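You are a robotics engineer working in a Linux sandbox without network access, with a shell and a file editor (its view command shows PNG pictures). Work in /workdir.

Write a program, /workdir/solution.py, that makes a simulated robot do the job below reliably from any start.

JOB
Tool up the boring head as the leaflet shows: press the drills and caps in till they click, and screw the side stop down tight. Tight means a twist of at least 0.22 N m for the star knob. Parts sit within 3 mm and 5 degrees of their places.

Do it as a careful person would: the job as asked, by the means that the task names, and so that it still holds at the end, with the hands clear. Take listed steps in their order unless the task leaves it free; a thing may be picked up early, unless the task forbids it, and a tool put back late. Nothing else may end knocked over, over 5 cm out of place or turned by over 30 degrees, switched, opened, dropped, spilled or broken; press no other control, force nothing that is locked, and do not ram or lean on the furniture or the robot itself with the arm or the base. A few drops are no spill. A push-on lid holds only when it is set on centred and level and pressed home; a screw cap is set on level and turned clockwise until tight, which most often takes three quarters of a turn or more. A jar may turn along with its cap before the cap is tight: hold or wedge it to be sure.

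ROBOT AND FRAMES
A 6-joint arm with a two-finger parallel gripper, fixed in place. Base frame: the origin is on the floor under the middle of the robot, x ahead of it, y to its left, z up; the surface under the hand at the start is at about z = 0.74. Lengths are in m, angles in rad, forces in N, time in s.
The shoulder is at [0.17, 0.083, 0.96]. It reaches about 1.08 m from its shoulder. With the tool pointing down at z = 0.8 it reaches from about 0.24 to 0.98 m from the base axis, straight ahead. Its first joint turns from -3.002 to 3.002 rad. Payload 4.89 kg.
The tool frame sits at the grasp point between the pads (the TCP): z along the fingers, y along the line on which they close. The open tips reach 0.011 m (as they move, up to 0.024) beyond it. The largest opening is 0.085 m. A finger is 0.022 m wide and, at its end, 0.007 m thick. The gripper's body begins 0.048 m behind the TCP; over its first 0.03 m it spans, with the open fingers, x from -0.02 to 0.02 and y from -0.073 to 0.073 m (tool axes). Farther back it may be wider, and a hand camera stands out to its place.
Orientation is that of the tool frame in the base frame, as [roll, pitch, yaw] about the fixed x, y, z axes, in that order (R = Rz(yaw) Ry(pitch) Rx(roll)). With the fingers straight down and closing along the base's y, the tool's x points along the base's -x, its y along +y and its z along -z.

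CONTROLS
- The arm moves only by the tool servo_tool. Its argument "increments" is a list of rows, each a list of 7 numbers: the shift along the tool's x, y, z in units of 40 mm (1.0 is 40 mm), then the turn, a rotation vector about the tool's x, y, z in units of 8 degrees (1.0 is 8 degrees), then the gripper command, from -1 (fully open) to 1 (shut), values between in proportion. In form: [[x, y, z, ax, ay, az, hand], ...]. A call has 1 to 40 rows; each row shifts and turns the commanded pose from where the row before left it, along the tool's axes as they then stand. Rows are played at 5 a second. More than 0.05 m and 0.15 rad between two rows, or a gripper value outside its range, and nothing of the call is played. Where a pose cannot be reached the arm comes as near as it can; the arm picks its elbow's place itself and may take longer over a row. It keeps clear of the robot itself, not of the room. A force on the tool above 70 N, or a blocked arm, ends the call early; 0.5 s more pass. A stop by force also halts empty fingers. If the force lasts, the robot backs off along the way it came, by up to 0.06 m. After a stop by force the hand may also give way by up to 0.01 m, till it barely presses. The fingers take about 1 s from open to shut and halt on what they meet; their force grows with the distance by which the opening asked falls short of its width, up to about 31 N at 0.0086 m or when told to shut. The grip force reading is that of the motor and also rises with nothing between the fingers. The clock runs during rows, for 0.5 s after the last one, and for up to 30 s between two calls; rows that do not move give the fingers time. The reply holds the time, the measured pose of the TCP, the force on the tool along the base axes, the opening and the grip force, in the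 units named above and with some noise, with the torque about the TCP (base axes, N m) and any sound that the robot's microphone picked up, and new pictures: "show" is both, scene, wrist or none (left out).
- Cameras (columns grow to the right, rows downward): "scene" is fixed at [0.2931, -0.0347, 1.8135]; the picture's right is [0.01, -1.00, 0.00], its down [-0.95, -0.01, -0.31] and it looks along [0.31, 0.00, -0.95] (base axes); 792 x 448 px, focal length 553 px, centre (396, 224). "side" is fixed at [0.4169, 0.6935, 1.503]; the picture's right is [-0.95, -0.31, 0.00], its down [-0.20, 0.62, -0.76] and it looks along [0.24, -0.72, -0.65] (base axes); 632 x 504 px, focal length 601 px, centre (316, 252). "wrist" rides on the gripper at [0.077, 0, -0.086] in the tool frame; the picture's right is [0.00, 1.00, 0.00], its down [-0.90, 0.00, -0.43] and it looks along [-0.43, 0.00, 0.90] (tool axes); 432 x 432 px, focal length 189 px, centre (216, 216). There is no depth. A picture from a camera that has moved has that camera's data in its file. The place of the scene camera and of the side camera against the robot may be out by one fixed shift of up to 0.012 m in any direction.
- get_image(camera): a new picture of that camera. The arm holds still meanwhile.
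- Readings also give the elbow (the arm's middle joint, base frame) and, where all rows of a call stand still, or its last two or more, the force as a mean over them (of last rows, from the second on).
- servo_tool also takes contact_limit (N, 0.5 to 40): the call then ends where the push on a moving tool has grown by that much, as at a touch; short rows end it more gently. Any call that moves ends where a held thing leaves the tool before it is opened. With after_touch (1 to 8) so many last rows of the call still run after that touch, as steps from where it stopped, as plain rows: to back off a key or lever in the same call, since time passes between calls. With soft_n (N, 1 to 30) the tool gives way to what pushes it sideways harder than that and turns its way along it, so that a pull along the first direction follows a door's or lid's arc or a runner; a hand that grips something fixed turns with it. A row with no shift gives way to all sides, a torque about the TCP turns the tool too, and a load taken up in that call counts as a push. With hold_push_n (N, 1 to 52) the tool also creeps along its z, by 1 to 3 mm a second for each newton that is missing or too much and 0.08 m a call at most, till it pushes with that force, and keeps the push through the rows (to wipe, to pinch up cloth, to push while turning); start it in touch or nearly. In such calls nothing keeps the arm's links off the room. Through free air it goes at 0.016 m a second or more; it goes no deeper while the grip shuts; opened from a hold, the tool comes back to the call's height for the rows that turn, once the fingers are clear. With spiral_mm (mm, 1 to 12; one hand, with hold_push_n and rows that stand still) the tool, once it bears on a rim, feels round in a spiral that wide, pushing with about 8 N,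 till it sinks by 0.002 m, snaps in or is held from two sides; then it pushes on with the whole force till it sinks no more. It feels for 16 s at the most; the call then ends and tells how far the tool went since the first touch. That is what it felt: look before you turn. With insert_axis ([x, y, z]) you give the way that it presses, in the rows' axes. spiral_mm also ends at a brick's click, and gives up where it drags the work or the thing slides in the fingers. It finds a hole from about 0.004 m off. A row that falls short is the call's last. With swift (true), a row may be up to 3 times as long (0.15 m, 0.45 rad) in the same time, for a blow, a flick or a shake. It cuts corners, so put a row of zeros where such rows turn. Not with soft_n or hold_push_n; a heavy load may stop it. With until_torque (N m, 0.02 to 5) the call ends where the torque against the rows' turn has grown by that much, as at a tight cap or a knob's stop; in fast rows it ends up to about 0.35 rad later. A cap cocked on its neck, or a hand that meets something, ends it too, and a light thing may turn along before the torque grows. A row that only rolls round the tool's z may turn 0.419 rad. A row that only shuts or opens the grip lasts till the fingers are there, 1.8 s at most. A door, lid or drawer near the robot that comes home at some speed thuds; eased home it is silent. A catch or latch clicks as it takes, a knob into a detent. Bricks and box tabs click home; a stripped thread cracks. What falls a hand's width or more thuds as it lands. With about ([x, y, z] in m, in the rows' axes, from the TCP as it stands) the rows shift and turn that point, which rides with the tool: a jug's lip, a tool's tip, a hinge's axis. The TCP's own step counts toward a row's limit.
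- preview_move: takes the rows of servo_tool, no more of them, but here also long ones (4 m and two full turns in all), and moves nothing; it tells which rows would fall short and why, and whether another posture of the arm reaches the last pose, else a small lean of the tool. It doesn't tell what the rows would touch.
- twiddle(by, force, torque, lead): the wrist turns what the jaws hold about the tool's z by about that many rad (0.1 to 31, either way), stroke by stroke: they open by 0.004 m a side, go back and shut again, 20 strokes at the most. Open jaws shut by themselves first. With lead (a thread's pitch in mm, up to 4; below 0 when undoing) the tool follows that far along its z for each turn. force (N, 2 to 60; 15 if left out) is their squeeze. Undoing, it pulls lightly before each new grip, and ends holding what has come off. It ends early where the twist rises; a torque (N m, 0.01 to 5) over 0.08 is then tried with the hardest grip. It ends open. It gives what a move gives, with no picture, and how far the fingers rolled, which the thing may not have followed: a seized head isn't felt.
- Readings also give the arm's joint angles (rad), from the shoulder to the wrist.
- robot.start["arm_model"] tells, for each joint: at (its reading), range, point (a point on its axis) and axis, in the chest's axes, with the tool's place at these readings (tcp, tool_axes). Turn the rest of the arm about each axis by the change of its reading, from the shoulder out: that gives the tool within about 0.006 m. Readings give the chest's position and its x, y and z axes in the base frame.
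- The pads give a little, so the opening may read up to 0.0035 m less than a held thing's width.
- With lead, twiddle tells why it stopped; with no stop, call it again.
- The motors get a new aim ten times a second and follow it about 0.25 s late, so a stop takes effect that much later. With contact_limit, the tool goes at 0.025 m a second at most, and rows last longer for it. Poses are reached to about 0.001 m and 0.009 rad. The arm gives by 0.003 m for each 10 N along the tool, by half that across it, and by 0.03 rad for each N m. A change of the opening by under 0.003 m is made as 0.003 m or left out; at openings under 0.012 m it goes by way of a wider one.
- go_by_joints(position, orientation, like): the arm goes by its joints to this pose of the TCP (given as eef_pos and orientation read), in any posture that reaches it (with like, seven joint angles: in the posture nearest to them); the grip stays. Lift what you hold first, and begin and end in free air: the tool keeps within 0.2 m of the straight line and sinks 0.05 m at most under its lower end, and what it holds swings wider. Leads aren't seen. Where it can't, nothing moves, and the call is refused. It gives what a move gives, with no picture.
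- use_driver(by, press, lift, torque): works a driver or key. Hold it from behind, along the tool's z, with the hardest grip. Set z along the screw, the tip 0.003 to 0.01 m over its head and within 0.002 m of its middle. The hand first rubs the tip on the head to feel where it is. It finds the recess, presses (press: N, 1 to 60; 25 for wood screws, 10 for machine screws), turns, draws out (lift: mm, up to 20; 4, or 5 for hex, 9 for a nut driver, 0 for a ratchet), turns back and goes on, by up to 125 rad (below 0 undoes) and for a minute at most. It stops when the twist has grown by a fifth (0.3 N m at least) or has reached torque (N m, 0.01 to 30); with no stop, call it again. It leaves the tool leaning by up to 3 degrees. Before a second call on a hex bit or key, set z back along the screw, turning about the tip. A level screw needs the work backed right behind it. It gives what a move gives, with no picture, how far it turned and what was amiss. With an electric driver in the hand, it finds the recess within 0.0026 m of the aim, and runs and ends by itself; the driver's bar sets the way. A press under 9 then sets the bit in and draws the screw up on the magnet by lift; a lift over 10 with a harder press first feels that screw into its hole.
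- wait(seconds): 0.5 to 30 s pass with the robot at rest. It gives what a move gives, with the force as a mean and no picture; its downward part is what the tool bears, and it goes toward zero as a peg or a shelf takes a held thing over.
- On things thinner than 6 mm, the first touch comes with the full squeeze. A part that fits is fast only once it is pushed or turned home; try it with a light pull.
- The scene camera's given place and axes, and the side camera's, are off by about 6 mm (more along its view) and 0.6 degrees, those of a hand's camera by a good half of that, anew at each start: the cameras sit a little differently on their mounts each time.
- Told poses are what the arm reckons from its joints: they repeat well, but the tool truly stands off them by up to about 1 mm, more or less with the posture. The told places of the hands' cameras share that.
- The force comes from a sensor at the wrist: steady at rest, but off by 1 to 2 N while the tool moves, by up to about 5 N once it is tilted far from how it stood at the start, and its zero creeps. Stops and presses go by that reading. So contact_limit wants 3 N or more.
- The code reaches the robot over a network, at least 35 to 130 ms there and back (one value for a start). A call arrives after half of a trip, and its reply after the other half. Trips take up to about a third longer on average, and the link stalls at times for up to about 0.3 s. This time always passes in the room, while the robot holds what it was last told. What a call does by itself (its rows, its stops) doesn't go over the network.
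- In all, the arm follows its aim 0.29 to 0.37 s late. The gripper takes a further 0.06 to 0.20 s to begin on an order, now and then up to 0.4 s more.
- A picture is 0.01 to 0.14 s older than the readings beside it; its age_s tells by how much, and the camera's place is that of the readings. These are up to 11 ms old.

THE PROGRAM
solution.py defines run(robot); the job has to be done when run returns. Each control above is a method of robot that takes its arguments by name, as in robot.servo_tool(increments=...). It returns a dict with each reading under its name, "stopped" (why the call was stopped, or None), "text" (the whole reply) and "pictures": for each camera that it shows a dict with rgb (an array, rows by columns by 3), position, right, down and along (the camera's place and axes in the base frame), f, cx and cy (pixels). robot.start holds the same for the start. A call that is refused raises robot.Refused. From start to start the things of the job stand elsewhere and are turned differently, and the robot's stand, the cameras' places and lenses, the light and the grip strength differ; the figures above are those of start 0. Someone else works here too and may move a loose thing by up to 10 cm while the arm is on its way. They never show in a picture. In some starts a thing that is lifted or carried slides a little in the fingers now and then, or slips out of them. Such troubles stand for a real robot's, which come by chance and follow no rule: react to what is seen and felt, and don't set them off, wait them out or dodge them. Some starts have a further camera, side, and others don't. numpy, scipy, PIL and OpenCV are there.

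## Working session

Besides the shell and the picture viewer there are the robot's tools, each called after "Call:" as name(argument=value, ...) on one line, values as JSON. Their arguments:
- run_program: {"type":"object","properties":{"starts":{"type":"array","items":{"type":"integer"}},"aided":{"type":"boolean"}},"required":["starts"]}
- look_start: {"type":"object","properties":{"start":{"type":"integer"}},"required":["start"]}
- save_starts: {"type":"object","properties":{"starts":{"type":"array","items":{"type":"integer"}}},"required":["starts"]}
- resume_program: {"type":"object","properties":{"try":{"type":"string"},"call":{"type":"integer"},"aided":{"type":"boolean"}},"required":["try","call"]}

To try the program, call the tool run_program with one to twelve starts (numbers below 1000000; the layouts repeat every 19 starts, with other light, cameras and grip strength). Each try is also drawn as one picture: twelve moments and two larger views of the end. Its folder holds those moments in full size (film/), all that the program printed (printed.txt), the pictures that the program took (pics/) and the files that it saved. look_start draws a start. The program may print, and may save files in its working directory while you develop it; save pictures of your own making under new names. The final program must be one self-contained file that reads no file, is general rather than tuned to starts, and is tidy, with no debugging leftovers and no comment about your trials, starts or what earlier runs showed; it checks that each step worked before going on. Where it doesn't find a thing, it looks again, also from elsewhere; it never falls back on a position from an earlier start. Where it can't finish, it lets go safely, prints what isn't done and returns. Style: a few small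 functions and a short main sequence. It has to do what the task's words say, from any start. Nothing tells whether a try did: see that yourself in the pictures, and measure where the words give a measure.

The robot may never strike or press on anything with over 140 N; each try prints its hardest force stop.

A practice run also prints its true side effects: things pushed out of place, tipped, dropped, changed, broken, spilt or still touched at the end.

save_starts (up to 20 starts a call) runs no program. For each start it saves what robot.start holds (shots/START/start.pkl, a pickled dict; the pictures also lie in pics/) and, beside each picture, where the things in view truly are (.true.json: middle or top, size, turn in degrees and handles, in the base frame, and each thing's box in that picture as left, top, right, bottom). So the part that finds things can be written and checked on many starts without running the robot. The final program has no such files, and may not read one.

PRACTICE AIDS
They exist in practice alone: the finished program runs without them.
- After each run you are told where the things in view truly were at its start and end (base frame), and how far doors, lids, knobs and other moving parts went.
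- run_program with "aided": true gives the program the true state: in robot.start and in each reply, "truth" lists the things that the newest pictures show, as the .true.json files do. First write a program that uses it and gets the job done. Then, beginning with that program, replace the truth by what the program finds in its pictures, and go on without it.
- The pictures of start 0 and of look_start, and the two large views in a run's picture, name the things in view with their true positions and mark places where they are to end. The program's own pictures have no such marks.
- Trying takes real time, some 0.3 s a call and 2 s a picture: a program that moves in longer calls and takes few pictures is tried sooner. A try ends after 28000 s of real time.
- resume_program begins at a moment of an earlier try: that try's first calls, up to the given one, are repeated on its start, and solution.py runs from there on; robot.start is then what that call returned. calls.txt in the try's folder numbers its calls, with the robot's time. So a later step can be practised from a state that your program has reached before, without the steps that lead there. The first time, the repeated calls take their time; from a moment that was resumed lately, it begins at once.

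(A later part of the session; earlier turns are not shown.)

```bash
cd /workdir && cat > story.sh <<'E'
#!/bin/bash
# story.sh RUN 'from-regex' [count]: the decisions after a line
grep -E "^(<|Try|LOST| FELL|> (take|seek|search_head|set_down))|pic " runs/$1/dev.txt | sed -E 's/ T:.*//; s/array//; s/ +/ /g; s/ pic wrist//; s/ pic scene/s/; s/ goal.*//; s/the arm did not get there: //; s/; the commanded.*//; s/ TROUBLE.*/ X/' | grep -vE "^< (bring|take) X" | awk -v p="$2" -v n=${3:-40} 'f==0 && $0~p {f=1} f && c++<n {printf "%s|", $0}'; echo
E
chmod +x story.sh; ./story.sh 022_start56 "take medium black" 62; grep -n "left the tool" runs/022_start56/dev.txt | grep servo | cut -c1-100 | head -8
```

```text
> take medium black drill| 210|< still_there 1.0 (([ 0.9 , -0.2369, 0.786 ]), 0)|Try 1: stopped in row 6: the held thing left the tool| 218| 220| 222|< settle 0.6393 (([ 0.8533, -0.2372, 0.7784]), 6)|< locate (([ 0.8533, -0.2372, 0.7784]), 6)|< last=True leans 0 6 width 18.8 open 34.8|> take medium black drill| 224|< still_there 1.0 (([ 0.8533, -0.2372, 0.7784]), 6)|< press -0.0015 (([0.8748, 0.0471, 0.8415]), 0)|< last=True leans 12 12 width 18.8 open 34.8|> take thin orange drill| 241|< still_there 1.0 (([0.9009, 0.3516, 0.786 ]), 0)|Try 1: DROP 27.| 249| FELL thin orange drill [([-156.0, 58.0, 8.0], 90)]| 251|> search_head thin orange drill| 253| 255| 257| 259|< search_head 0.0 None|> seek thin orange drill| 261s|< seek (([0.7203, 0.1828, 0.7495]), 90)| 263| 265|< settle 0.9621 (([0.7194, 0.1837, 0.7495]), 90)|< locate (([0.7194, 0.1837, 0.7495]), 90)|< last=True leans 45 45 width 19.0 open 35.0|> take thin orange drill| 267|< settle 0.9466 (([0.7194, 0.1837, 0.7495]), 90)|< still_there 1.0 (([0.7194, 0.1837, 0.7495]), 90)|< press -0.0014 (([0.8749, 0.1431, 0.8415]),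 0)|< last=True leans 24 24 width 18.8 open 34.8|> take thin black drill| 280|< still_there 1.0 (([0.9009, 0.4776, 0.786 ]), 0)|Try 1: DROP 3.| 288| FELL thin black drill [([0.0, -79.0, 98.0], 0)]| 290|> search_head thin black drill| 292| 294| 296| 298|< search_head 1.0 (([0.8653, 0.1286, 0.8078]), 90)|< locate (([0.8653, 0.1286, 0.8078]), 90)|< last=False leans 0 19 width 19.0 open 35.0|> take thin black drill| 300|< still_there 1.0 (([0.8653, 0.1286, 0.8078]), 90)| 309| 311|
110:  61 servo n=33  t=145 p=[0.7236, 0.2507, 0.8122] err=[-151.4, 29.8, -60.2] a=1.481 gap=0.0 F=[-
192:  102 servo n=27  t=227 p=[1.0022, -0.0868, 0.8017] err=[145.1, -97.4, -66.6] a=2.466 gap=0.0 F=
269:  142 servo n=1  t=321 p=[0.9004, -0.1528, 0.8194] err=[0.1, 0.1, 0.4] a=0.004 gap=7.8 F=[0, 0, 
322:  173 servo n=40  t=400 p=[0.7204, 0.2067, 0.8755] err=[-69.5, -0.0, 0.7] a=0.007 gap=0.0 F=[0, 
350:  187 servo n=17  t=425 p=[0.7651, 0.2071, 0.8738] err=[-110.1, 0.6, -0.9] a=0.007 gap=0.0 F=[0,
402:  214 servo n=32  t=477 p=[0.7862, -0.2361, 0.8192] err=[-27.0, -283.4, -55.6] a=1.311 gap=0.0 F
739:  390 servo n=40  t=920 p=[0.7047, -0.0002, 0.8194] err=[-16.5, -174.8, -55.0] a=0.605 gap=0.0 F
838:  439 servo n=40  t=1025 p=[0.7656, 0.0838, 0.8197] err=[-72.4, -91.0, -54.1] a=0.315 gap=0.0 F=
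```

```bash
cd /workdir && ls && wc -l src/* && cat build.sh
```

```text
build.sh
cal.pkl
cells.pkl
data.py
dbg.py
dev.py
drops.pkl
drops.py
ed.py
exp_drop.py
falls.py
geo.py
last.py
lib0.py
mont.py
pics
raw.py
runs
shots
slides.py
slips.py
solution.py
src
stack.py
start0
story.sh
stress.py
stress2.py
stress3.py
t_card.py
t_col.py
t_collect.py
t_drop.py
t_drop2.py
t_fall.py
t_find.py
t_flip.py
t_free.py
t_grip.py
t_head.py
t_head2.py
t_null.py
t_plan.py
t_rack.py
t_scene.py
t_solution_collect_backup.py
t_st.py
t_stop.py
t_v.py
v
vis.py
   91 src/a_base.py
  148 src/b_arm.py
  118 src/c_pic.py
  232 src/d_things.py
   74 src/e_head.py
  136 src/f_cell.py
  113 src/g_survey.py
  110 src/h_plan.py
  327 src/i_do.py
 1349 total
#!/bin/bash
# build.sh [extra files]: concatenates the parts
cd /workdir
cat src/[a-z]_*.py > vis.py
cat src/[a-z]_*.py "$@" > solution.py
python -c "import ast;ast.parse(open('solution.py').read())"
```

```bash
cd /workdir && cat src/a_base* src/b_arm* src/c_pic*
```

```text
"""Tools up the boring head as its leaflet shows: six drills, two caps, the side stop and its knob.

Poses are 4 x 4 matrices in the base frame. Lengths are in m, angles in rad, forces in N.
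"""
from collections import namedtuple
from functools import cache
from itertools import chain, product
from operator import itemgetter

import cv2
import numpy as np
from scipy import ndimage
from scipy.optimize import least_squares, linear_sum_assignment, minimize
from scipy.spatial.transform import Rotation

TABLE = 0.74
UP = np.array([0.0, 0.0, 1.0])
DEG = np.pi / 180
first = itemgetter(0)


class Trouble(Exception):
    """A step did not work."""


# ---------------------------------------------------------------- poses

def shift(x=0.0, y=0.0, z=0.0):
    pose = np.eye(4)
    pose[:3, 3] = x, y, z
    return pose


def turn(x=0.0, y=0.0, z=0.0):
    pose = np.eye(4)
    pose[:3, :3] = cv2.Rodrigues(np.array([x, y, z], float))[0]
    return pose


def flat(x, y, yaw, z=TABLE):
    return shift(x, y, z) @ turn(z=yaw)


def inverse(pose):
    return np.linalg.inv(pose)


def apply(pose, points):
    return np.asarray(points, float) @ pose[:3, :3].T + pose[:3, 3]


def yaw_of(pose):
    return np.arctan2(pose[1, 0], pose[0, 0])


def tilt_of(pose):
    return np.arccos(np.clip(pose[..., 2, 2], -1, 1))


def wrap(angle):
    return (angle + np.pi) % (2 * np.pi) - np.pi


def apart(a, b):
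    """The distance and the angle between two poses."""
    cosine = (np.trace(a[:3, :3].T @ b[:3, :3]) - 1) / 2
    return np.linalg.norm(a[:3, 3] - b[:3, 3]), np.arccos(np.clip(cosine, -1, 1))


def distance(a, b):
    """The level distance between two points."""
    return np.linalg.norm((a - b)[:2])


def raised(pose, height):
    return shift(z=height) @ pose


def upright(pose):
    return pose[2, 2] > 0.97


def hand(heading, lean=0.0):
    """The tool pointing down with its camera looking along heading; lean swings the fingers that way."""
    return turn(z=heading) @ turn(y=np.pi - lean)


def grid(*ranges):
    """The points of a box that is given as (from, to, count) for each axis."""
    return np.array(list(product(*(np.linspace(*r) for r in ranges))))


# ---------------------------------------------------------------- the arm and the room it needs

OPEN = 0.085
CAMERA = shift(0.077, 0, -0.086) @ turn(y=-25.4 * DEG) @ turn(z=np.pi / 2)


def tip_reach(gap):
    """How far the fingertips reach beyond the TCP."""
    return np.sqrt(0.0572 ** 2 - (gap / 2 - 0.005) ** 2) - 0.033


@cache
def hand_spheres(gap):
    """Spheres (x, y, z, radius) in the tool frame that fill the hand."""
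    tip, inner = tip_reach(gap), gap / 2
    knuckle = np.array([0, inner + 0.025, tip - 0.052])
    heel = np.array([0, 0.056 + gap * 0.13, -0.066 - gap * 0.27])
    finger = [(grid((-0.011, 0.011, 5), (inner, inner + 0.007, 2), (tip - 0.038, tip, 8)), 0.0),
              (grid((-0.007, 0.007, 4), (inner + 0.013, inner + 0.013, 1), (tip - 0.04, tip - 0.006, 8)), 0.0),
              (grid((-0.007, 0.007, 3), (inner + 0.009, inner + 0.009, 1), (tip - 0.055, tip - 0.045, 2)), 0.007),
              (np.linspace(knuckle, heel, 6) + [0.007, 0, 0], 0.0075),
              (np.linspace(knuckle, heel, 6) - [0.007, 0, 0], 0.0075),
              (grid((-0.012, 0.012, 3), (inner * 0.7 + 0.012, inner * 0.7 + 0.012, 1), (-0.06, -0.045, 2)), 0.008)]
    body = [(grid((-0.009, 0.009, 2), (-0.03, 0.03, 5), (-0.1, -0.064, 3)), 0.014),
            (grid((0, 0, 1), (0, 0, 1), (-0.26, -0.125, 6)), 0.043),
            (grid((-0.04, -0.04, 1), (-0.007, 0.007, 2), (-0.112, -0.096, 2)), 0.018),
            (np.linspace([0.045, 0, -0.118], [0.082, 0, -0.1], 3), 0.02)]
    pieces = finger + [(points * [1, -1, 1], radius) for points, radius in finger] + body
    return np.vstack([np.column_stack([points, np.full(len(points), radius)]) for points, radius in pieces])


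def clearance(spheres, blocks):
    """The least distance from spheres to upright blocks: rows of x, y, yaw, half sizes, rounding, top."""
    x, y, yaw, half_x, half_y, rounding, top = np.float32(blocks).T[:, :, None]
    spheres = np.float32(spheres)
    dx, dy = spheres[:, 0] - x, spheres[:, 1] - y
    u = np.abs(dx * np.cos(yaw) + dy * np.sin(yaw)) - half_x
    v = np.abs(dy * np.cos(yaw) - dx * np.sin(yaw)) - half_y
    side = np.sqrt(np.maximum(u, 0) ** 2 + np.maximum(v, 0) ** 2) + np.minimum(np.maximum(u, v), 0) - rounding
    over = spheres[:, 2] - top
    distance = np.sqrt(np.maximum(side, 0) ** 2 + np.maximum(over, 0) ** 2) + np.minimum(np.maximum(side, over), 0)
    return (distance - spheres[:, 3]).min()


def measured(reply):
    pose = shift(*reply["eef_pos"])
    pose[:3, :3] = Rotation.from_euler("xyz", reply["orientation"]).as_matrix()
    return pose


class Arm:
    """Plays poses as rows, and knows which poses can be reached."""

    def __init__(self, robot):
        self.robot, self.reply = robot, robot.start
        self.aim, self.gap, self.sounds = measured(robot.start), OPEN, []
        model = robot.start["arm_model"]
        points, axis = np.array(model["point"]), np.array(model["axis"][1])
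        spans = [b - a - (b - a) @ axis * axis for a, b in zip(points[2:4], points[3:5])]
        self.upper, self.fore = np.linalg.norm(spans, axis=1)
        self.offset = (points[5] - points[0]) @ axis
        self.shoulder = points[0] + robot.start["chest position"]
        self.wrist, self.length = 0.1, 0.242

    @property
    def pose(self):
        return measured(self.reply)

    def bearing(self, point):
        return np.arctan2(point[1] - self.shoulder[1], point[0] - self.shoulder[0])

    def links(self, pose):
        """Spheres that fill the wrist and forearm at this pose; None if it is out of reach."""
        centre = pose[:3, 3] - self.length * pose[:3, 2]
        radius = np.linalg.norm((centre - self.shoulder)[:2])
        if radius < 0.28:
            return None
        pan = self.bearing(centre) - np.arcsin(self.offset / radius)
        normal = np.array([-np.sin(pan), np.cos(pan), 0])
        back = np.cross(normal, pose[:3, 2])
        if np.linalg.norm(back) < 0.5:
            return None
        back /= np.linalg.norm(back)
        joint = centre + self.wrist * back
        span = joint - self.offset * normal - self.shoulder
        far = np.linalg.norm(span)
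        roll = np.arctan2(back @ pose[:3, 1], back @ pose[:3, 0])
        if not 0.26 < far < self.upper + self.fore - 0.008 or abs(roll) > 2.95:
            return None
        along = (self.upper ** 2 - self.fore ** 2 + far ** 2) / (2 * far)
        elbow = self.shoulder + (along * span + np.sqrt(self.upper ** 2 - along ** 2) * np.cross(span, normal)) / far
        spine = np.vstack([centre - 0.02 * pose[:3, 2], np.linspace(joint, joint - 0.14 * normal, 4),
                           centre + 0.05 * back, np.linspace(self.shoulder + span, elbow, 6)])
        return np.column_stack([spine, np.full(len(spine), 0.065)])

    def room(self, pose, gap, blocks, load=()):
        """The clearance of hand, load and arm at this pose; negative if it can't be taken."""
        links = self.links(pose)
        if links is None:
            return -1.0
        spheres = np.vstack([hand_spheres(round(gap, 3)), np.reshape(load, (-1, 4))])
        spheres[:, :3] = apply(pose, spheres[:, :3])
        return clearance(np.vstack([spheres, links]), blocks)

    def between(self, start, end, step=0.04):
        """Poses on a straight line; the hand spins the way that its last joint allows."""
        def split(pose):
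            axis = np.cross(-UP, pose[:3, 2])
            tilt = axis * np.arccos(np.clip(-pose[2, 2], -1, 1)) / max(np.linalg.norm(axis), 1e-9)
            centre = pose[:3, 3] - self.length * pose[:3, 2]
            pan = self.bearing(centre) - np.arcsin(min(1, self.offset / np.linalg.norm((centre - self.shoulder)[:2])))
            return np.r_[pose[:3, 3], tilt, pan + wrap(yaw_of(turn(*-tilt) @ pose @ inverse(hand(0))) - pan)]
        a, b = split(start), split(end)
        if apart(start, end)[1] < 0.3:
            b[6] = a[6] + wrap(b[6] - a[6])
        count = int(np.ceil(max(np.linalg.norm(b[:3] - a[:3]) / step, np.linalg.norm(b[3:] - a[3:]) / 0.11, 1)))
        return [shift(*v[:3]) @ turn(*v[3:6]) @ hand(v[6]) for v in np.linspace(a, b, count + 1)[1:]]

    def note(self, reply):
        self.reply = reply
        if reply.get("heard"):
            self.sounds.append(reply["heard"])
        return reply["stopped"] or ("out of reach" if "out of reach" in reply["text"] else None)

    def play(self, poses, **options):
        """Runs through the poses. Returns why it was stopped, or None."""
        for index in range(0, len(poses), 40):
            rows = []
            for pose in poses[index:index + 40]:
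                step, self.aim = inverse(self.aim) @ pose, pose
                spin = Rotation.from_matrix(step[:3, :3]).as_rotvec()
                rows.append(np.r_[step[:3, 3] / 0.04, spin / (8 * DEG), 1 - 2 * self.gap / OPEN].tolist())
            stopped = self.note(self.robot.servo_tool(increments=rows, **options))
            if stopped:
                self.aim = self.pose
                return stopped
        return None

    def line(self, end, step=0.04, **options):
        return self.play(self.between(self.aim, end, step), **options)

    def grip(self, gap):
        """Sets the opening and returns what it reads."""
        self.gap = min(gap, OPEN)
        self.play([self.aim])
        return self.reply["finger_gap"]



# ---------------------------------------------------------------- cameras and pictures

CROSS = cv2.getStructuringElement(cv2.MORPH_CROSS, (3, 3))


class Camera:
    def __init__(self, pose, f, shape, centre):
        self.pose, self.f, self.shape, self.centre = pose, f, shape, centre

    def project(self, points):
        seen = (np.asarray(points) - self.pose[:3, 3]) @ self.pose[:3, :3]
        return self.centre + self.f * seen[..., :2] / np.maximum(seen[..., 2:], 0.01)

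    def ground(self, pixels, height):
        """Where the rays through these pixels meet a level plane."""
        pixels = (np.asarray(pixels, float) - self.centre) / self.f
        rays = np.concatenate([pixels, np.ones_like(pixels[..., :1])], -1) @ self.pose[:3, :3].T
        return self.pose[:3, 3] + rays * (height - self.pose[2, 3]) / np.minimum(rays[..., 2:], -0.01)

    def scale(self, points):
        """Pixels to the metre at these points."""
        return self.f / np.maximum((np.asarray(points) - self.pose[:3, 3]) @ self.pose[:3, 2], 0.01)

    def sample(self, channel, points, outside=0.0):
        pixels = np.moveaxis(self.project(points)[..., ::-1], -1, 0)
        return ndimage.map_coordinates(channel.astype(np.float32), pixels, order=1, cval=outside)

    def cover(self, pieces):
        """The mask of convex pieces, each given by its corner points."""
        mask = np.zeros(self.shape, np.uint8)
        for points in pieces:
            pixels = np.clip(self.project(points), -3000, 3000)
            cv2.fillConvexPoly(mask, cv2.convexHull(np.round(pixels * 16).astype(np.int32)), 1, shift=4)
        return mask

    def window(self, points, margin, size=160):
        """A camera that shows just these points and a margin, and the map from its pixels to this one's."""
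        pixels, rim = self.project(points), margin * self.scale(np.mean(points, 0))
        low, high = pixels.min(0) - rim, pixels.max(0) + rim
        zoom = size / np.sqrt(np.prod(high - low))
        shape = tuple(np.ceil((high - low) * zoom).astype(int)[::-1])
        return (Camera(self.pose, self.f * zoom, shape, (self.centre - low) * zoom),
                np.array([[1 / zoom, 0, low[0]], [0, 1 / zoom, low[1]]]))


def smooth(channel, weight):
    """The weighted mean of a channel round each pixel."""
    return cv2.GaussianBlur(channel * weight, (0, 0), 14) / (cv2.GaussianBlur(weight, (0, 0), 14) + 0.01)


class Picture(Camera):
    """Its channels blue, red and light are logs relative to the bench top."""

    def __init__(self, shot, fix=np.eye(4), hand_pieces=()):
        self.told = shift(*shot["position"])
        self.told[:3, :3] = Rotation.from_matrix(np.array([shot["right"], shot["down"], shot["along"]]).T).as_matrix()
        rgb = cv2.GaussianBlur(np.asarray(shot["rgb"], np.float32), (0, 0), 0.7)
        super().__init__(self.told @ fix, shot["f"], rgb.shape[:2], np.array([shot["cx"], shot["cy"]]) - 0.5)
        self.hidden, self.changes = self.cover(hand_pieces), 0.0
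        r, g, b = np.moveaxis(np.log(rgb + 6), -1, 0)
        blue, red, light = b - (r + g) / 2, r - g, (r + g + b) / 3
        lit = light > np.percentile(light, 85) - 0.6
        counts, edges = np.histogram(blue[lit], 200, (-0.7, 0.3))
        counts = ndimage.gaussian_filter1d(counts.astype(float), 3)
        peaks = (counts >= ndimage.maximum_filter1d(counts, 7)) & (counts > 0.3 * counts.max())
        bench = lit & (np.abs(blue - edges[np.argmax(peaks)]) < 0.03)
        self.blue, self.red, self.light = (c - np.median(c[bench]) for c in (blue, red, light))
        for _ in range(2):
            bench = ((np.abs(self.blue) < 0.035) & (np.abs(self.red) < 0.05) & (self.light > -1.2)).astype(np.float32)
            self.blue -= smooth(self.blue, bench)
        self.shade = self.light - smooth(self.light, bench)

    def compare(self, earlier, height):
        """Notes for each pixel, from -1 to 1, whether it differs from a picture taken earlier at nearly this pose."""
        corners = np.float32(grid((0.3, 0.7, 2), (0.3, 0.7, 2)) * self.shape)
        warp = cv2.getPerspectiveTransform(np.float32(earlier.project(self.ground(corners, height))), corners)
        old, new = (np.dstack([one.blue, one.red, one.light]) for one in (earlier, self))
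        old = cv2.warpPerspective(old, warp, self.shape[::-1])
        noise = np.exp(-np.minimum(np.minimum(old, new)[..., 2:], 0) * [0.3, 0.3, 0]) * [0.05, 0.06, 0.25]
        more = (2 * new - old - cv2.dilate(old, CROSS)) / 2 / noise
        less = (old + cv2.erode(old, CROSS) - 2 * new) / 2 / (noise * [1, 1, 2])
        self.changes = np.clip((np.maximum(more, less).max(2) - 1) * 1.5, -1, 1) * (1 - earlier.hidden)

    def evidence(self, paint):
        """For each pixel, from -1 to 1, whether it shows this paint."""
        yellow = -self.blue - self.red / 2
        tests = {
            "red": lambda: [(self.red - 0.5) / 0.25, (0.25 - yellow) / 0.15],
            "orange": lambda: [(self.red - 0.22) / 0.12, (yellow - 0.13) / 0.1],
            "brown": lambda: [(self.red - 0.1) / 0.06, (0.7 - self.red) / 0.1, (-0.25 - self.shade) / 0.15],
            "black": lambda: [(-0.25 - self.shade) / 0.1, (0.15 - self.red) / 0.1,
                              np.maximum((self.blue - 0.08) / 0.04, (-0.7 - self.shade) / 0.2)],
            "white": lambda: [(self.blue - 0.035) / 0.03, (0.25 - self.blue) / 0.05, (self.shade + 0.45) / 0.15],
            "paper": lambda: [np.maximum((self.blue - 0.035) / 0.03, (-0.8 - self.light) / 0.3)],
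            "steel": lambda: [np.maximum((self.blue - 0.045) / 0.03, (-0.8 - self.shade) / 0.2),
                              (0.05 - self.red) / 0.04],
            "drill": lambda: [cv2.dilate(np.maximum(self.evidence("steel"), self.evidence("orange")), CROSS)]}
        return np.min(tests[paint](), 0).clip(-1, 1).astype(np.float32)

    def blobs(self, mask, height, least, most):
        """The places, at that height, of the patches of a mask whose area in square mm lies between two bounds."""
        _, _, stats, centres = cv2.connectedComponentsWithStats(mask.astype(np.uint8))
        places = self.ground(centres[1:], height)
        areas = stats[1:, 4] * (1000 / self.scale(places)) ** 2
        return places[(areas > least) & (areas < most)]


def hand_pieces(tool, gap):
    """Convex pieces that hold what the hand's camera sees of the hand."""
    tip, inner = tip_reach(gap), gap / 2
    pad = grid((-0.012, 0.012, 2), (inner - 0.001, inner + 0.015, 2), (tip - 0.045, tip + 0.002, 2))
    links = np.vstack([grid((-0.02, 0.02, 2), (inner - 0.001, inner + 0.036, 2), (tip - 0.05, tip - 0.05, 1)),
                       grid((-0.014, 0.014, 2), (inner - 0.001, inner + 0.03, 2), (tip - 0.04, tip - 0.04, 1)),
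                       grid((-0.022, 0.022, 2), (0, 0.08, 2), (-0.085, -0.085, 1))])
    palm = grid((-0.022, 0.022, 2), (-0.045, 0.045, 2), (-0.085, -0.046, 2))
    return [apply(tool, points) for points in (pad, links, pad * [1, -1, 1], links * [1, -1, 1], palm)]
```

```bash
cd /workdir && cat src/d_things* src/e_head*
```

```text
# ---------------------------------------------------------------- the things
# A shape is a list of convex pieces. Its origin is the middle of its foot, as it stands when fitted.
# The head's lies under the middle of its row of chucks: x to the back, y towards chuck 1.

def cylinder(radius, low, high, x=0.0, y=0.0):
    return np.array([[x + radius * np.cos(a), y + radius * np.sin(a), z]
                     for z in (low, high) for a in np.arange(16) * np.pi / 8])


def box(xs, ys, zs):
    return grid((*xs, 3), (*ys, 3), (*zs, 2))


def tent(depth, width, height):
    """A standing card, in level slices."""
    levels = [box((z * np.tan(30 * DEG) - depth / 2, depth / 2 - 0.04 * z / height), (-width / 2, width / 2), (z, z))
              for z in np.linspace(0, height, 9)]
    return [np.vstack(pair) for pair in zip(levels, levels[1:])]


def drill(size):
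    return [cylinder(0.005, 0, SHANK), cylinder(0.0095, SHANK, 0.039), cylinder(size / 2, 0.039, 0.078)]


ROUND = 24
SHANK, DECK, CHUCK_TOP, STUD_TOP, RACK_TOP, BLOCK = 0.015, 0.058, 0.076, 0.091, 0.022, 0.018
BORES = np.array([[0, 0.112 - 0.032 * i, CHUCK_TOP] for i in range(8)])
DOTS = BORES + [-0.0215, -0.0058, DECK - CHUCK_TOP]
STUD = np.array([0, -0.174, DECK])
SIZES = {"thick": 0.015, "medium": 0.008, "thin": 0.005}
SLOTS = np.array([[0, 0.042 * i - 0.063, RACK_TOP] for i in range(4)])

HEAD = ([box((-0.042, 0.042), (-0.212, 0.157), (0, 0.006)), box((-0.033, 0.033), (-0.198, 0.136), (0, DECK)),
         cylinder(0.007, 0, 0.011, 0.032, 0.147), cylinder(0.007, 0, 0.011, -0.032, -0.202),
         cylinder(0.004, DECK, STUD_TOP, *STUD[:2]), cylinder(0.003, DECK, 0.067, 0.0125, -0.154)]
        + [cylinder(0.012, DECK, CHUCK_TOP, *bore[:2]) for bore in BORES])
RACK = [box((-0.0225, 0.0225), (-0.0875, 0.0875), (0, RACK_TOP))]
CAP = [cylinder(0.005, 0, SHANK), cylinder(0.01, SHANK, 0.032)]
STOP = [box((-0.022, 0.022), (-0.016, 0.03), (0, BLOCK)), box((-0.022, 0.022), (0.024, 0.03), (0, 0.028))]
KNOB = ([cylinder(0.009, 0, 0.013), cylinder(0.009, 0.013, 0.02), cylinder(0.013, 0.02, 0.032)]
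        + [apply(turn(z=k * 72 * DEG), cylinder(0.006, 0.02, 0.032, 0.0135)) for k in range(5)])


class Thing:
    def __init__(self, name, shape, paint, pose=None, ways=0, handle=0, tilts=((0, 0),), bit=None):
        """ways: from how many sides it can be gripped; handle: by which piece; tilts: how it can rest on the bench,
        as turns about x and y in degrees; bit: the coloured end of a drill, as a thing of its own."""
        self.name, self.shape, self.paint, self.pose = name, shape, paint, pose
        self.ways, self.handle, self.bit = ways, handle, bit
        self.pin, self.seated, self.misses = ways == ROUND, False, []
        self.balls = np.array([[*point, 0] for piece in shape for point in piece]
                              + [[*piece.mean(0), np.ptp(piece, axis=0).min() / 2] for piece in shape])
        self.rests = [self.grounded(turn(x * DEG, y * DEG)) for x, y in tilts]

    def grounded(self, pose):
        """The same tilt and turn, resting on the plane z = 0 with the middle over the origin."""
        return shift(*-self.middle(pose)[:2], -self.points(pose)[:, 2].min()) @ pose

    def pieces(self, pose=None):
        return [apply(self.pose if pose is None else pose, piece) for piece in self.shape]

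    def points(self, pose=None):
        return np.vstack(self.pieces(pose))

    def spheres(self, pose):
        """Its corners, and a ball inside each piece: rows of x, y, z, radius."""
        return np.column_stack([apply(pose, self.balls[:, :3]), self.balls[:, 3]])

    def middle(self, pose=None):
        points = np.vstack(self.shape)
        return apply(self.pose if pose is None else pose, (points.min(0) + points.max(0)) / 2)

    def doubt(self, pose):
        """Grows with each time that the thing turned out not to be as at this pose."""
        return 0.1 * sum(pose[:3, 2] @ miss[:3, 2] > 0.9 and distance(self.middle(pose), self.middle(miss)) < 0.01
                         for miss in self.misses if miss is not None)

    def leeway(self):
        """The more often a thing was missed, the less clearly it has to show."""
        return min(0.04 * len(self.misses), 0.2)

    def blocks(self):
        rows = []
        for piece in self.pieces():
            outline = cv2.convexHull(np.float32(piece[:, :2] * 1000))
            (x, y), (long, wide), angle = cv2.minAreaRect(outline)
            rounding = min(long, wide) if cv2.contourArea(outline) < 0.82 * long * wide else 0
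            rows.append([x / 1000, y / 1000, angle * DEG, (long - rounding) / 2000, (wide - rounding) / 2000,
                         rounding / 2000, piece[:, 2].max()])
        return rows


def make_drill(thickness, colour):
    shape = drill(SIZES[thickness])
    return Thing(f"{thickness} {colour} drill", shape, "drill", ways=ROUND, handle=1,
                 tilts=((0, 93 if thickness == "thick" else 90), (0, 0)), bit=Thing("bit", shape[2:], colour))


def make_loose_parts():
    return [Thing("side stop", STOP, "red", ways=4, tilts=((0, 0), (90, 0), (-90, 0), (0, 90), (0, -90), (166, 0))),
            Thing("star knob", KNOB, "black", ways=10, handle=1, tilts=((0, 0), (90, 0), (0, -90), (0, -69), (0, 180))),
            *(Thing(name, CAP, "white", ways=ROUND, handle=1, tilts=((0, 90), (0, 0), (0, 180)))
              for name in ("first cap", "second cap"))]


# ---------------------------------------------------------------- finding things in pictures

def outline(picture, things):
    return cv2.dilate(picture.cover(piece for thing in things for piece in thing.pieces()), None)


def masked(pictures, paint, others=()):
    """Each picture with its evidence for a paint, which is nil where the hand or other parts are seen.
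    Where the head, a card or a rack would pass for the paint, what has changed there counts instead."""
    parts = [other for other in others if other.ways]
    fixed = [other for other in others if not other.ways and (other.shape is not RACK or paint not in ("drill", "white"))]
    return [(picture, np.float32(np.where(outline(picture, fixed), picture.changes, picture.evidence(paint))
                                 * (1 - (outline(picture, parts) | picture.hidden)))) for picture in pictures]


def likeness(thing, points, views, margin):
    """A function that rates poses of a thing near these points: 1 if the paint just fills its outline in all views."""
    windows = []
    for picture, evidence in views:
        camera, affine = picture.window(points, margin)
        patch = cv2.warpAffine(evidence, affine, camera.shape[::-1], flags=cv2.INTER_LINEAR | cv2.WARP_INVERSE_MAP)
        rim = max(0.003, 2.5 / picture.scale(points.mean(0))) * camera.scale(points.mean(0))
        windows.append((camera, patch, cv2.getStructuringElement(cv2.MORPH_ELLIPSE, (2 * round(rim) + 1,) * 2)))

    def rate(pose):
        total, weight, pieces = 0.0, 0.2, thing.pieces(pose)
        for camera, patch, disc in windows:
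            inside = camera.cover(pieces)
            for sign, mask in ((1, inside), (-1, cv2.dilate(inside, disc) - inside)):
                total += sign * cv2.mean(patch, mask)[0]
                weight += 0.2 + 0.8 * cv2.mean(np.abs(patch), mask)[0]
        return total / (weight - 0.2)
    return rate


def shows(pictures, thing, pose):
    """How well pictures show a thing at a pose."""
    return likeness(thing, thing.points(pose), masked(pictures, thing.paint), 0.005)(pose)


def moved(thing, pose, x, y, yaw):
    middle = thing.middle(pose)
    return shift(x, y) @ shift(*middle) @ turn(z=yaw) @ shift(*-middle) @ pose


def fit(thing, pose, views, step, turns=1):
    """Slides and turns a thing to where it best fits the views. Returns how well it fits, and the pose."""
    radius = np.ptp(np.vstack(thing.shape), axis=0).max() / 2
    rate = likeness(thing, thing.points(pose), views, 3 * step + (0.5 * radius if turns > 1 else 0.004))
    finest = 0.15 / max(picture.scale(thing.middle(pose)) for picture, _ in views)

    def climb(pose, step, last, moves):
        best = rate(pose)
        while step >= last:
            tries = [moved(thing, pose, *move * [step, step, step / radius]) for move in moves]
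            scores = [rate(one) for one in tries]
            if max(scores) > best:
                best, pose = max(scores), tries[np.argmax(scores)]
            else:
                step /= 2
        return best, pose
    starts = [moved(thing, pose, 0, 0, 2 * np.pi * k / turns) for k in range(turns)]
    best, pose = max((climb(start, step, step / 4, np.vstack([np.eye(3), -np.eye(3)])) for start in starts), key=first)
    return climb(pose, step / 2, finest, grid(*[(-1, 1, 3)] * 3)) if best > 0.3 else (best, pose)


def fit_freely(thing, centre, pictures, others, blocks, likely):
    """Fits a thing whose handle is near a point to several pictures: at one of the likely poses, or in any attitude
    in which it touches the blocks. Returns how well it fits, and the pose."""
    handle, radius = thing.shape[thing.handle].mean(0), np.ptp(np.vstack(thing.shape), axis=0).max() / 2
    ball = centre + 1.5 * radius * np.vstack([np.eye(3), -np.eye(3)])
    rate = likeness(thing, ball, masked(pictures, thing.paint, others), 0.012)
    rate_bit = thing.bit and likeness(thing.bit, ball, masked(pictures, thing.bit.paint), 0.012)

    def merit(pose):
        askew = min(abs(tilt_of(pose) - tilt_of(rest)) for rest in thing.rests)
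        return rate(pose) + (0.45 * (rate_bit(pose) - 0.3) if thing.bit else 0) - 0.3 * min(askew, 0.2)

    def refine(pose, step):
        def place(values):
            return shift(*centre + values[:3]) @ turn(*values[3:] / radius) @ shift(*-centre) @ pose

        def misfit(values):
            gap = abs(clearance(thing.spheres(place(values)), blocks))
            return 20 * max(gap - step / 2, 0) - merit(place(values))
        options = {"initial_simplex": step * np.eye(7, 6), "xatol": step / 10, "fatol": 1}
        result = minimize(misfit, np.zeros(6), method="Nelder-Mead", options=options)
        return -result.fun, place(result.x)
    attitudes = Rotation.random(400, np.random.default_rng(len(thing.misses))).as_rotvec()
    poses = [shift(*centre) @ turn(*attitude) @ shift(*-handle) for attitude in attitudes]
    found = [refine(pose, 0.008) for pose in distinct([(merit(pose), pose) for pose in poses])[:10]]
    swapped = shift(*handle) @ turn(x=np.pi) @ shift(*-handle)
    for step in (0.005, 0.002):
        found = [refine(pose @ end, step) for pose in distinct(found)[:3] for end in (np.eye(4), swapped)]
    found += [(merit(pose) + 0.03, pose) for pose in likely if distance(apply(pose, handle), centre) < 0.025]
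    return max(found, key=lambda one: one[0] - thing.doubt(one[1]))


def distinct(found):
    """The poses of a rated list, best first, without those that point nearly as a better one does."""
    kept = []
    for _, pose in sorted(found, key=first, reverse=True):
        if all(pose[:3, 2] @ other[:3, 2] < 0.9 for other in kept):
            kept.append(pose)
    return kept


def densest(views, points):
    """The point that lies deepest in the paint of all views."""
    return points[np.argmax(sum(picture.sample(cv2.GaussianBlur(evidence, (0, 0), 4), points, -1)
                                for picture, evidence in views))]


def search(thing, picture, others, within):
    """The ways in which a thing may rest on the bench, or in or on a rack, best first: (how well it fits, pose)."""
    views = masked([picture], thing.paint, others)
    racks = [row for other in others if other.shape is RACK for row in other.blocks()]
    size = np.sort(np.ptp(np.vstack(thing.shape), axis=0))
    area, found = size[1] * size[2] * 1e6, []
    for place in filter(within, picture.blobs(views[0][1] > 0.2, TABLE + size[0] / 2, 0.12 * area, 4 * area)):
        starts = [flat(*place[:2], 0) @ rest for rest in thing.rests]
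        if racks and clearance([[*place, 0]], racks) < 0.01:
            starts += [shift(z=RACK_TOP) @ start for start in starts] + [flat(*place[:2], 0, TABLE + RACK_TOP - SHANK)]
        found += [fit(thing, start, views, min(size[2] / 10, 0.006), turns=12) for start in starts]
    return sorted(found, key=first, reverse=True)


def spot_head(picture):
    """The head's rough pose from the four orange dots on its label, or None."""
    orange = picture.evidence("orange") > 0
    dots = picture.blobs(orange, TABLE + DECK, 25, 300)
    paint = grid((0.022, 0.022, 1), (-0.19, 0.11, 12), (DECK, DECK, 1))
    best, best_score = None, 2.2
    for a, b in product(dots, dots):
        if abs(np.linalg.norm(a - b) - 0.192) < 0.014:
            pose = flat(*(a + b)[:2] / 2, np.arctan2(*(a - b)[1::-1]) - np.pi / 2)
            pose = pose @ shift(*-DOTS[1::2, :2].mean(0))
            score = (picture.sample(orange, apply(pose, DOTS[1::2])).mean()
                     + picture.sample(picture.light < -0.6, apply(pose, DOTS[::2])).mean()
                     + picture.sample(picture.blue > 0.25, apply(pose, paint)).mean())
            if score > best_score:
                best, best_score = pose, score
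    return best


def find_disc(picture, channel, point, radius, reach):
    """Finds a level disc near a point that is darker in the channel than its rim: how well it shows, and its offset."""
    half = round((radius + reach + 0.002) / 0.0002)
    offsets = grid((-half, half, 2 * half + 1), (-half, half, 2 * half + 1), (0, 0, 1)) * 0.0002
    if picture.sample(picture.hidden, point + offsets[::37], outside=1).any():
        return 0.0, np.zeros(3)
    patch = picture.sample(channel, point + offsets).reshape(2 * half + 1, -1)
    edge = round((radius + 0.002) / 0.0002)
    beyond = (np.hypot(*np.mgrid[-edge:edge + 1, -edge:edge + 1]) * 0.0002 - radius) / 0.0007
    kernel = beyond * np.exp(-beyond ** 2 / 2)
    match = cv2.matchTemplate(patch, kernel.astype(np.float32), cv2.TM_CCOEFF_NORMED)
    found = np.array(np.unravel_index(np.argmax(match), match.shape))
    if match.max() < 0.15 or found.min() == 0 or found.max() == len(match) - 1:
        return 0.0, np.zeros(3)
    return match.max(), np.r_[(found - len(match) // 2) * 0.0002, 0]


def hole_offset(pictures, point, radius):
    """How well a hole shows near a point in several pictures, and its offset from the point."""
    scores, offsets = zip(*(find_disc(picture, picture.light, point, radius, 0.003) for picture in pictures))
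    return np.mean(scores), np.dot(scores, offsets) / max(sum(scores), 0.1)


def calibrate(pictures, head):
    """Fits the head's pose and the hand camera's true seat to the dots and bores in several pictures."""
    def unpack(values):
        fix = shift(*values[4:7]) @ turn(*values[7:])
        for picture in pictures:
            picture.pose = picture.told @ fix
        return head @ flat(*values[:3], z=values[3]), fix

    def misfit(values):
        pose = unpack(values)[0]
        errors = [picture.project(apply(pose, point)) - pixel for picture, point, pixel in marks]
        return np.r_[np.ravel(errors) / 0.3, values[3] / 0.001, values[4:7] / 0.004, values[7:] / 0.007]

    discs = ([(point, 0.0062, "blue") for point in DOTS[1::2]] + [(point, 0.0062, "light") for point in DOTS[::2]]
             + [(point, 0.0053, "light") for point in BORES])
    values = np.zeros(10)
    for chosen, reach in ((discs[:4], 0.014), (discs, 0.003), (discs, 0.002)):
        pose = unpack(values)[0]
        marks = []
        for picture, (point, radius, channel) in product(pictures, chosen):
            score, offset = find_disc(picture, getattr(picture, channel), apply(pose, point), radius, reach)
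            if score:
                marks.append((picture, point, picture.project(apply(pose, point) + offset)))
        if len(marks) < 0.4 * len(chosen) * len(pictures):
            raise Trouble("the head's marks are not to be seen")
        result = least_squares(misfit, values, loss="soft_l1", x_scale=0.001)
        values = result.x
    if np.median(np.abs(result.fun)) > 3:
        raise Trouble("the pictures of the head do not agree")
    return unpack(values)
```

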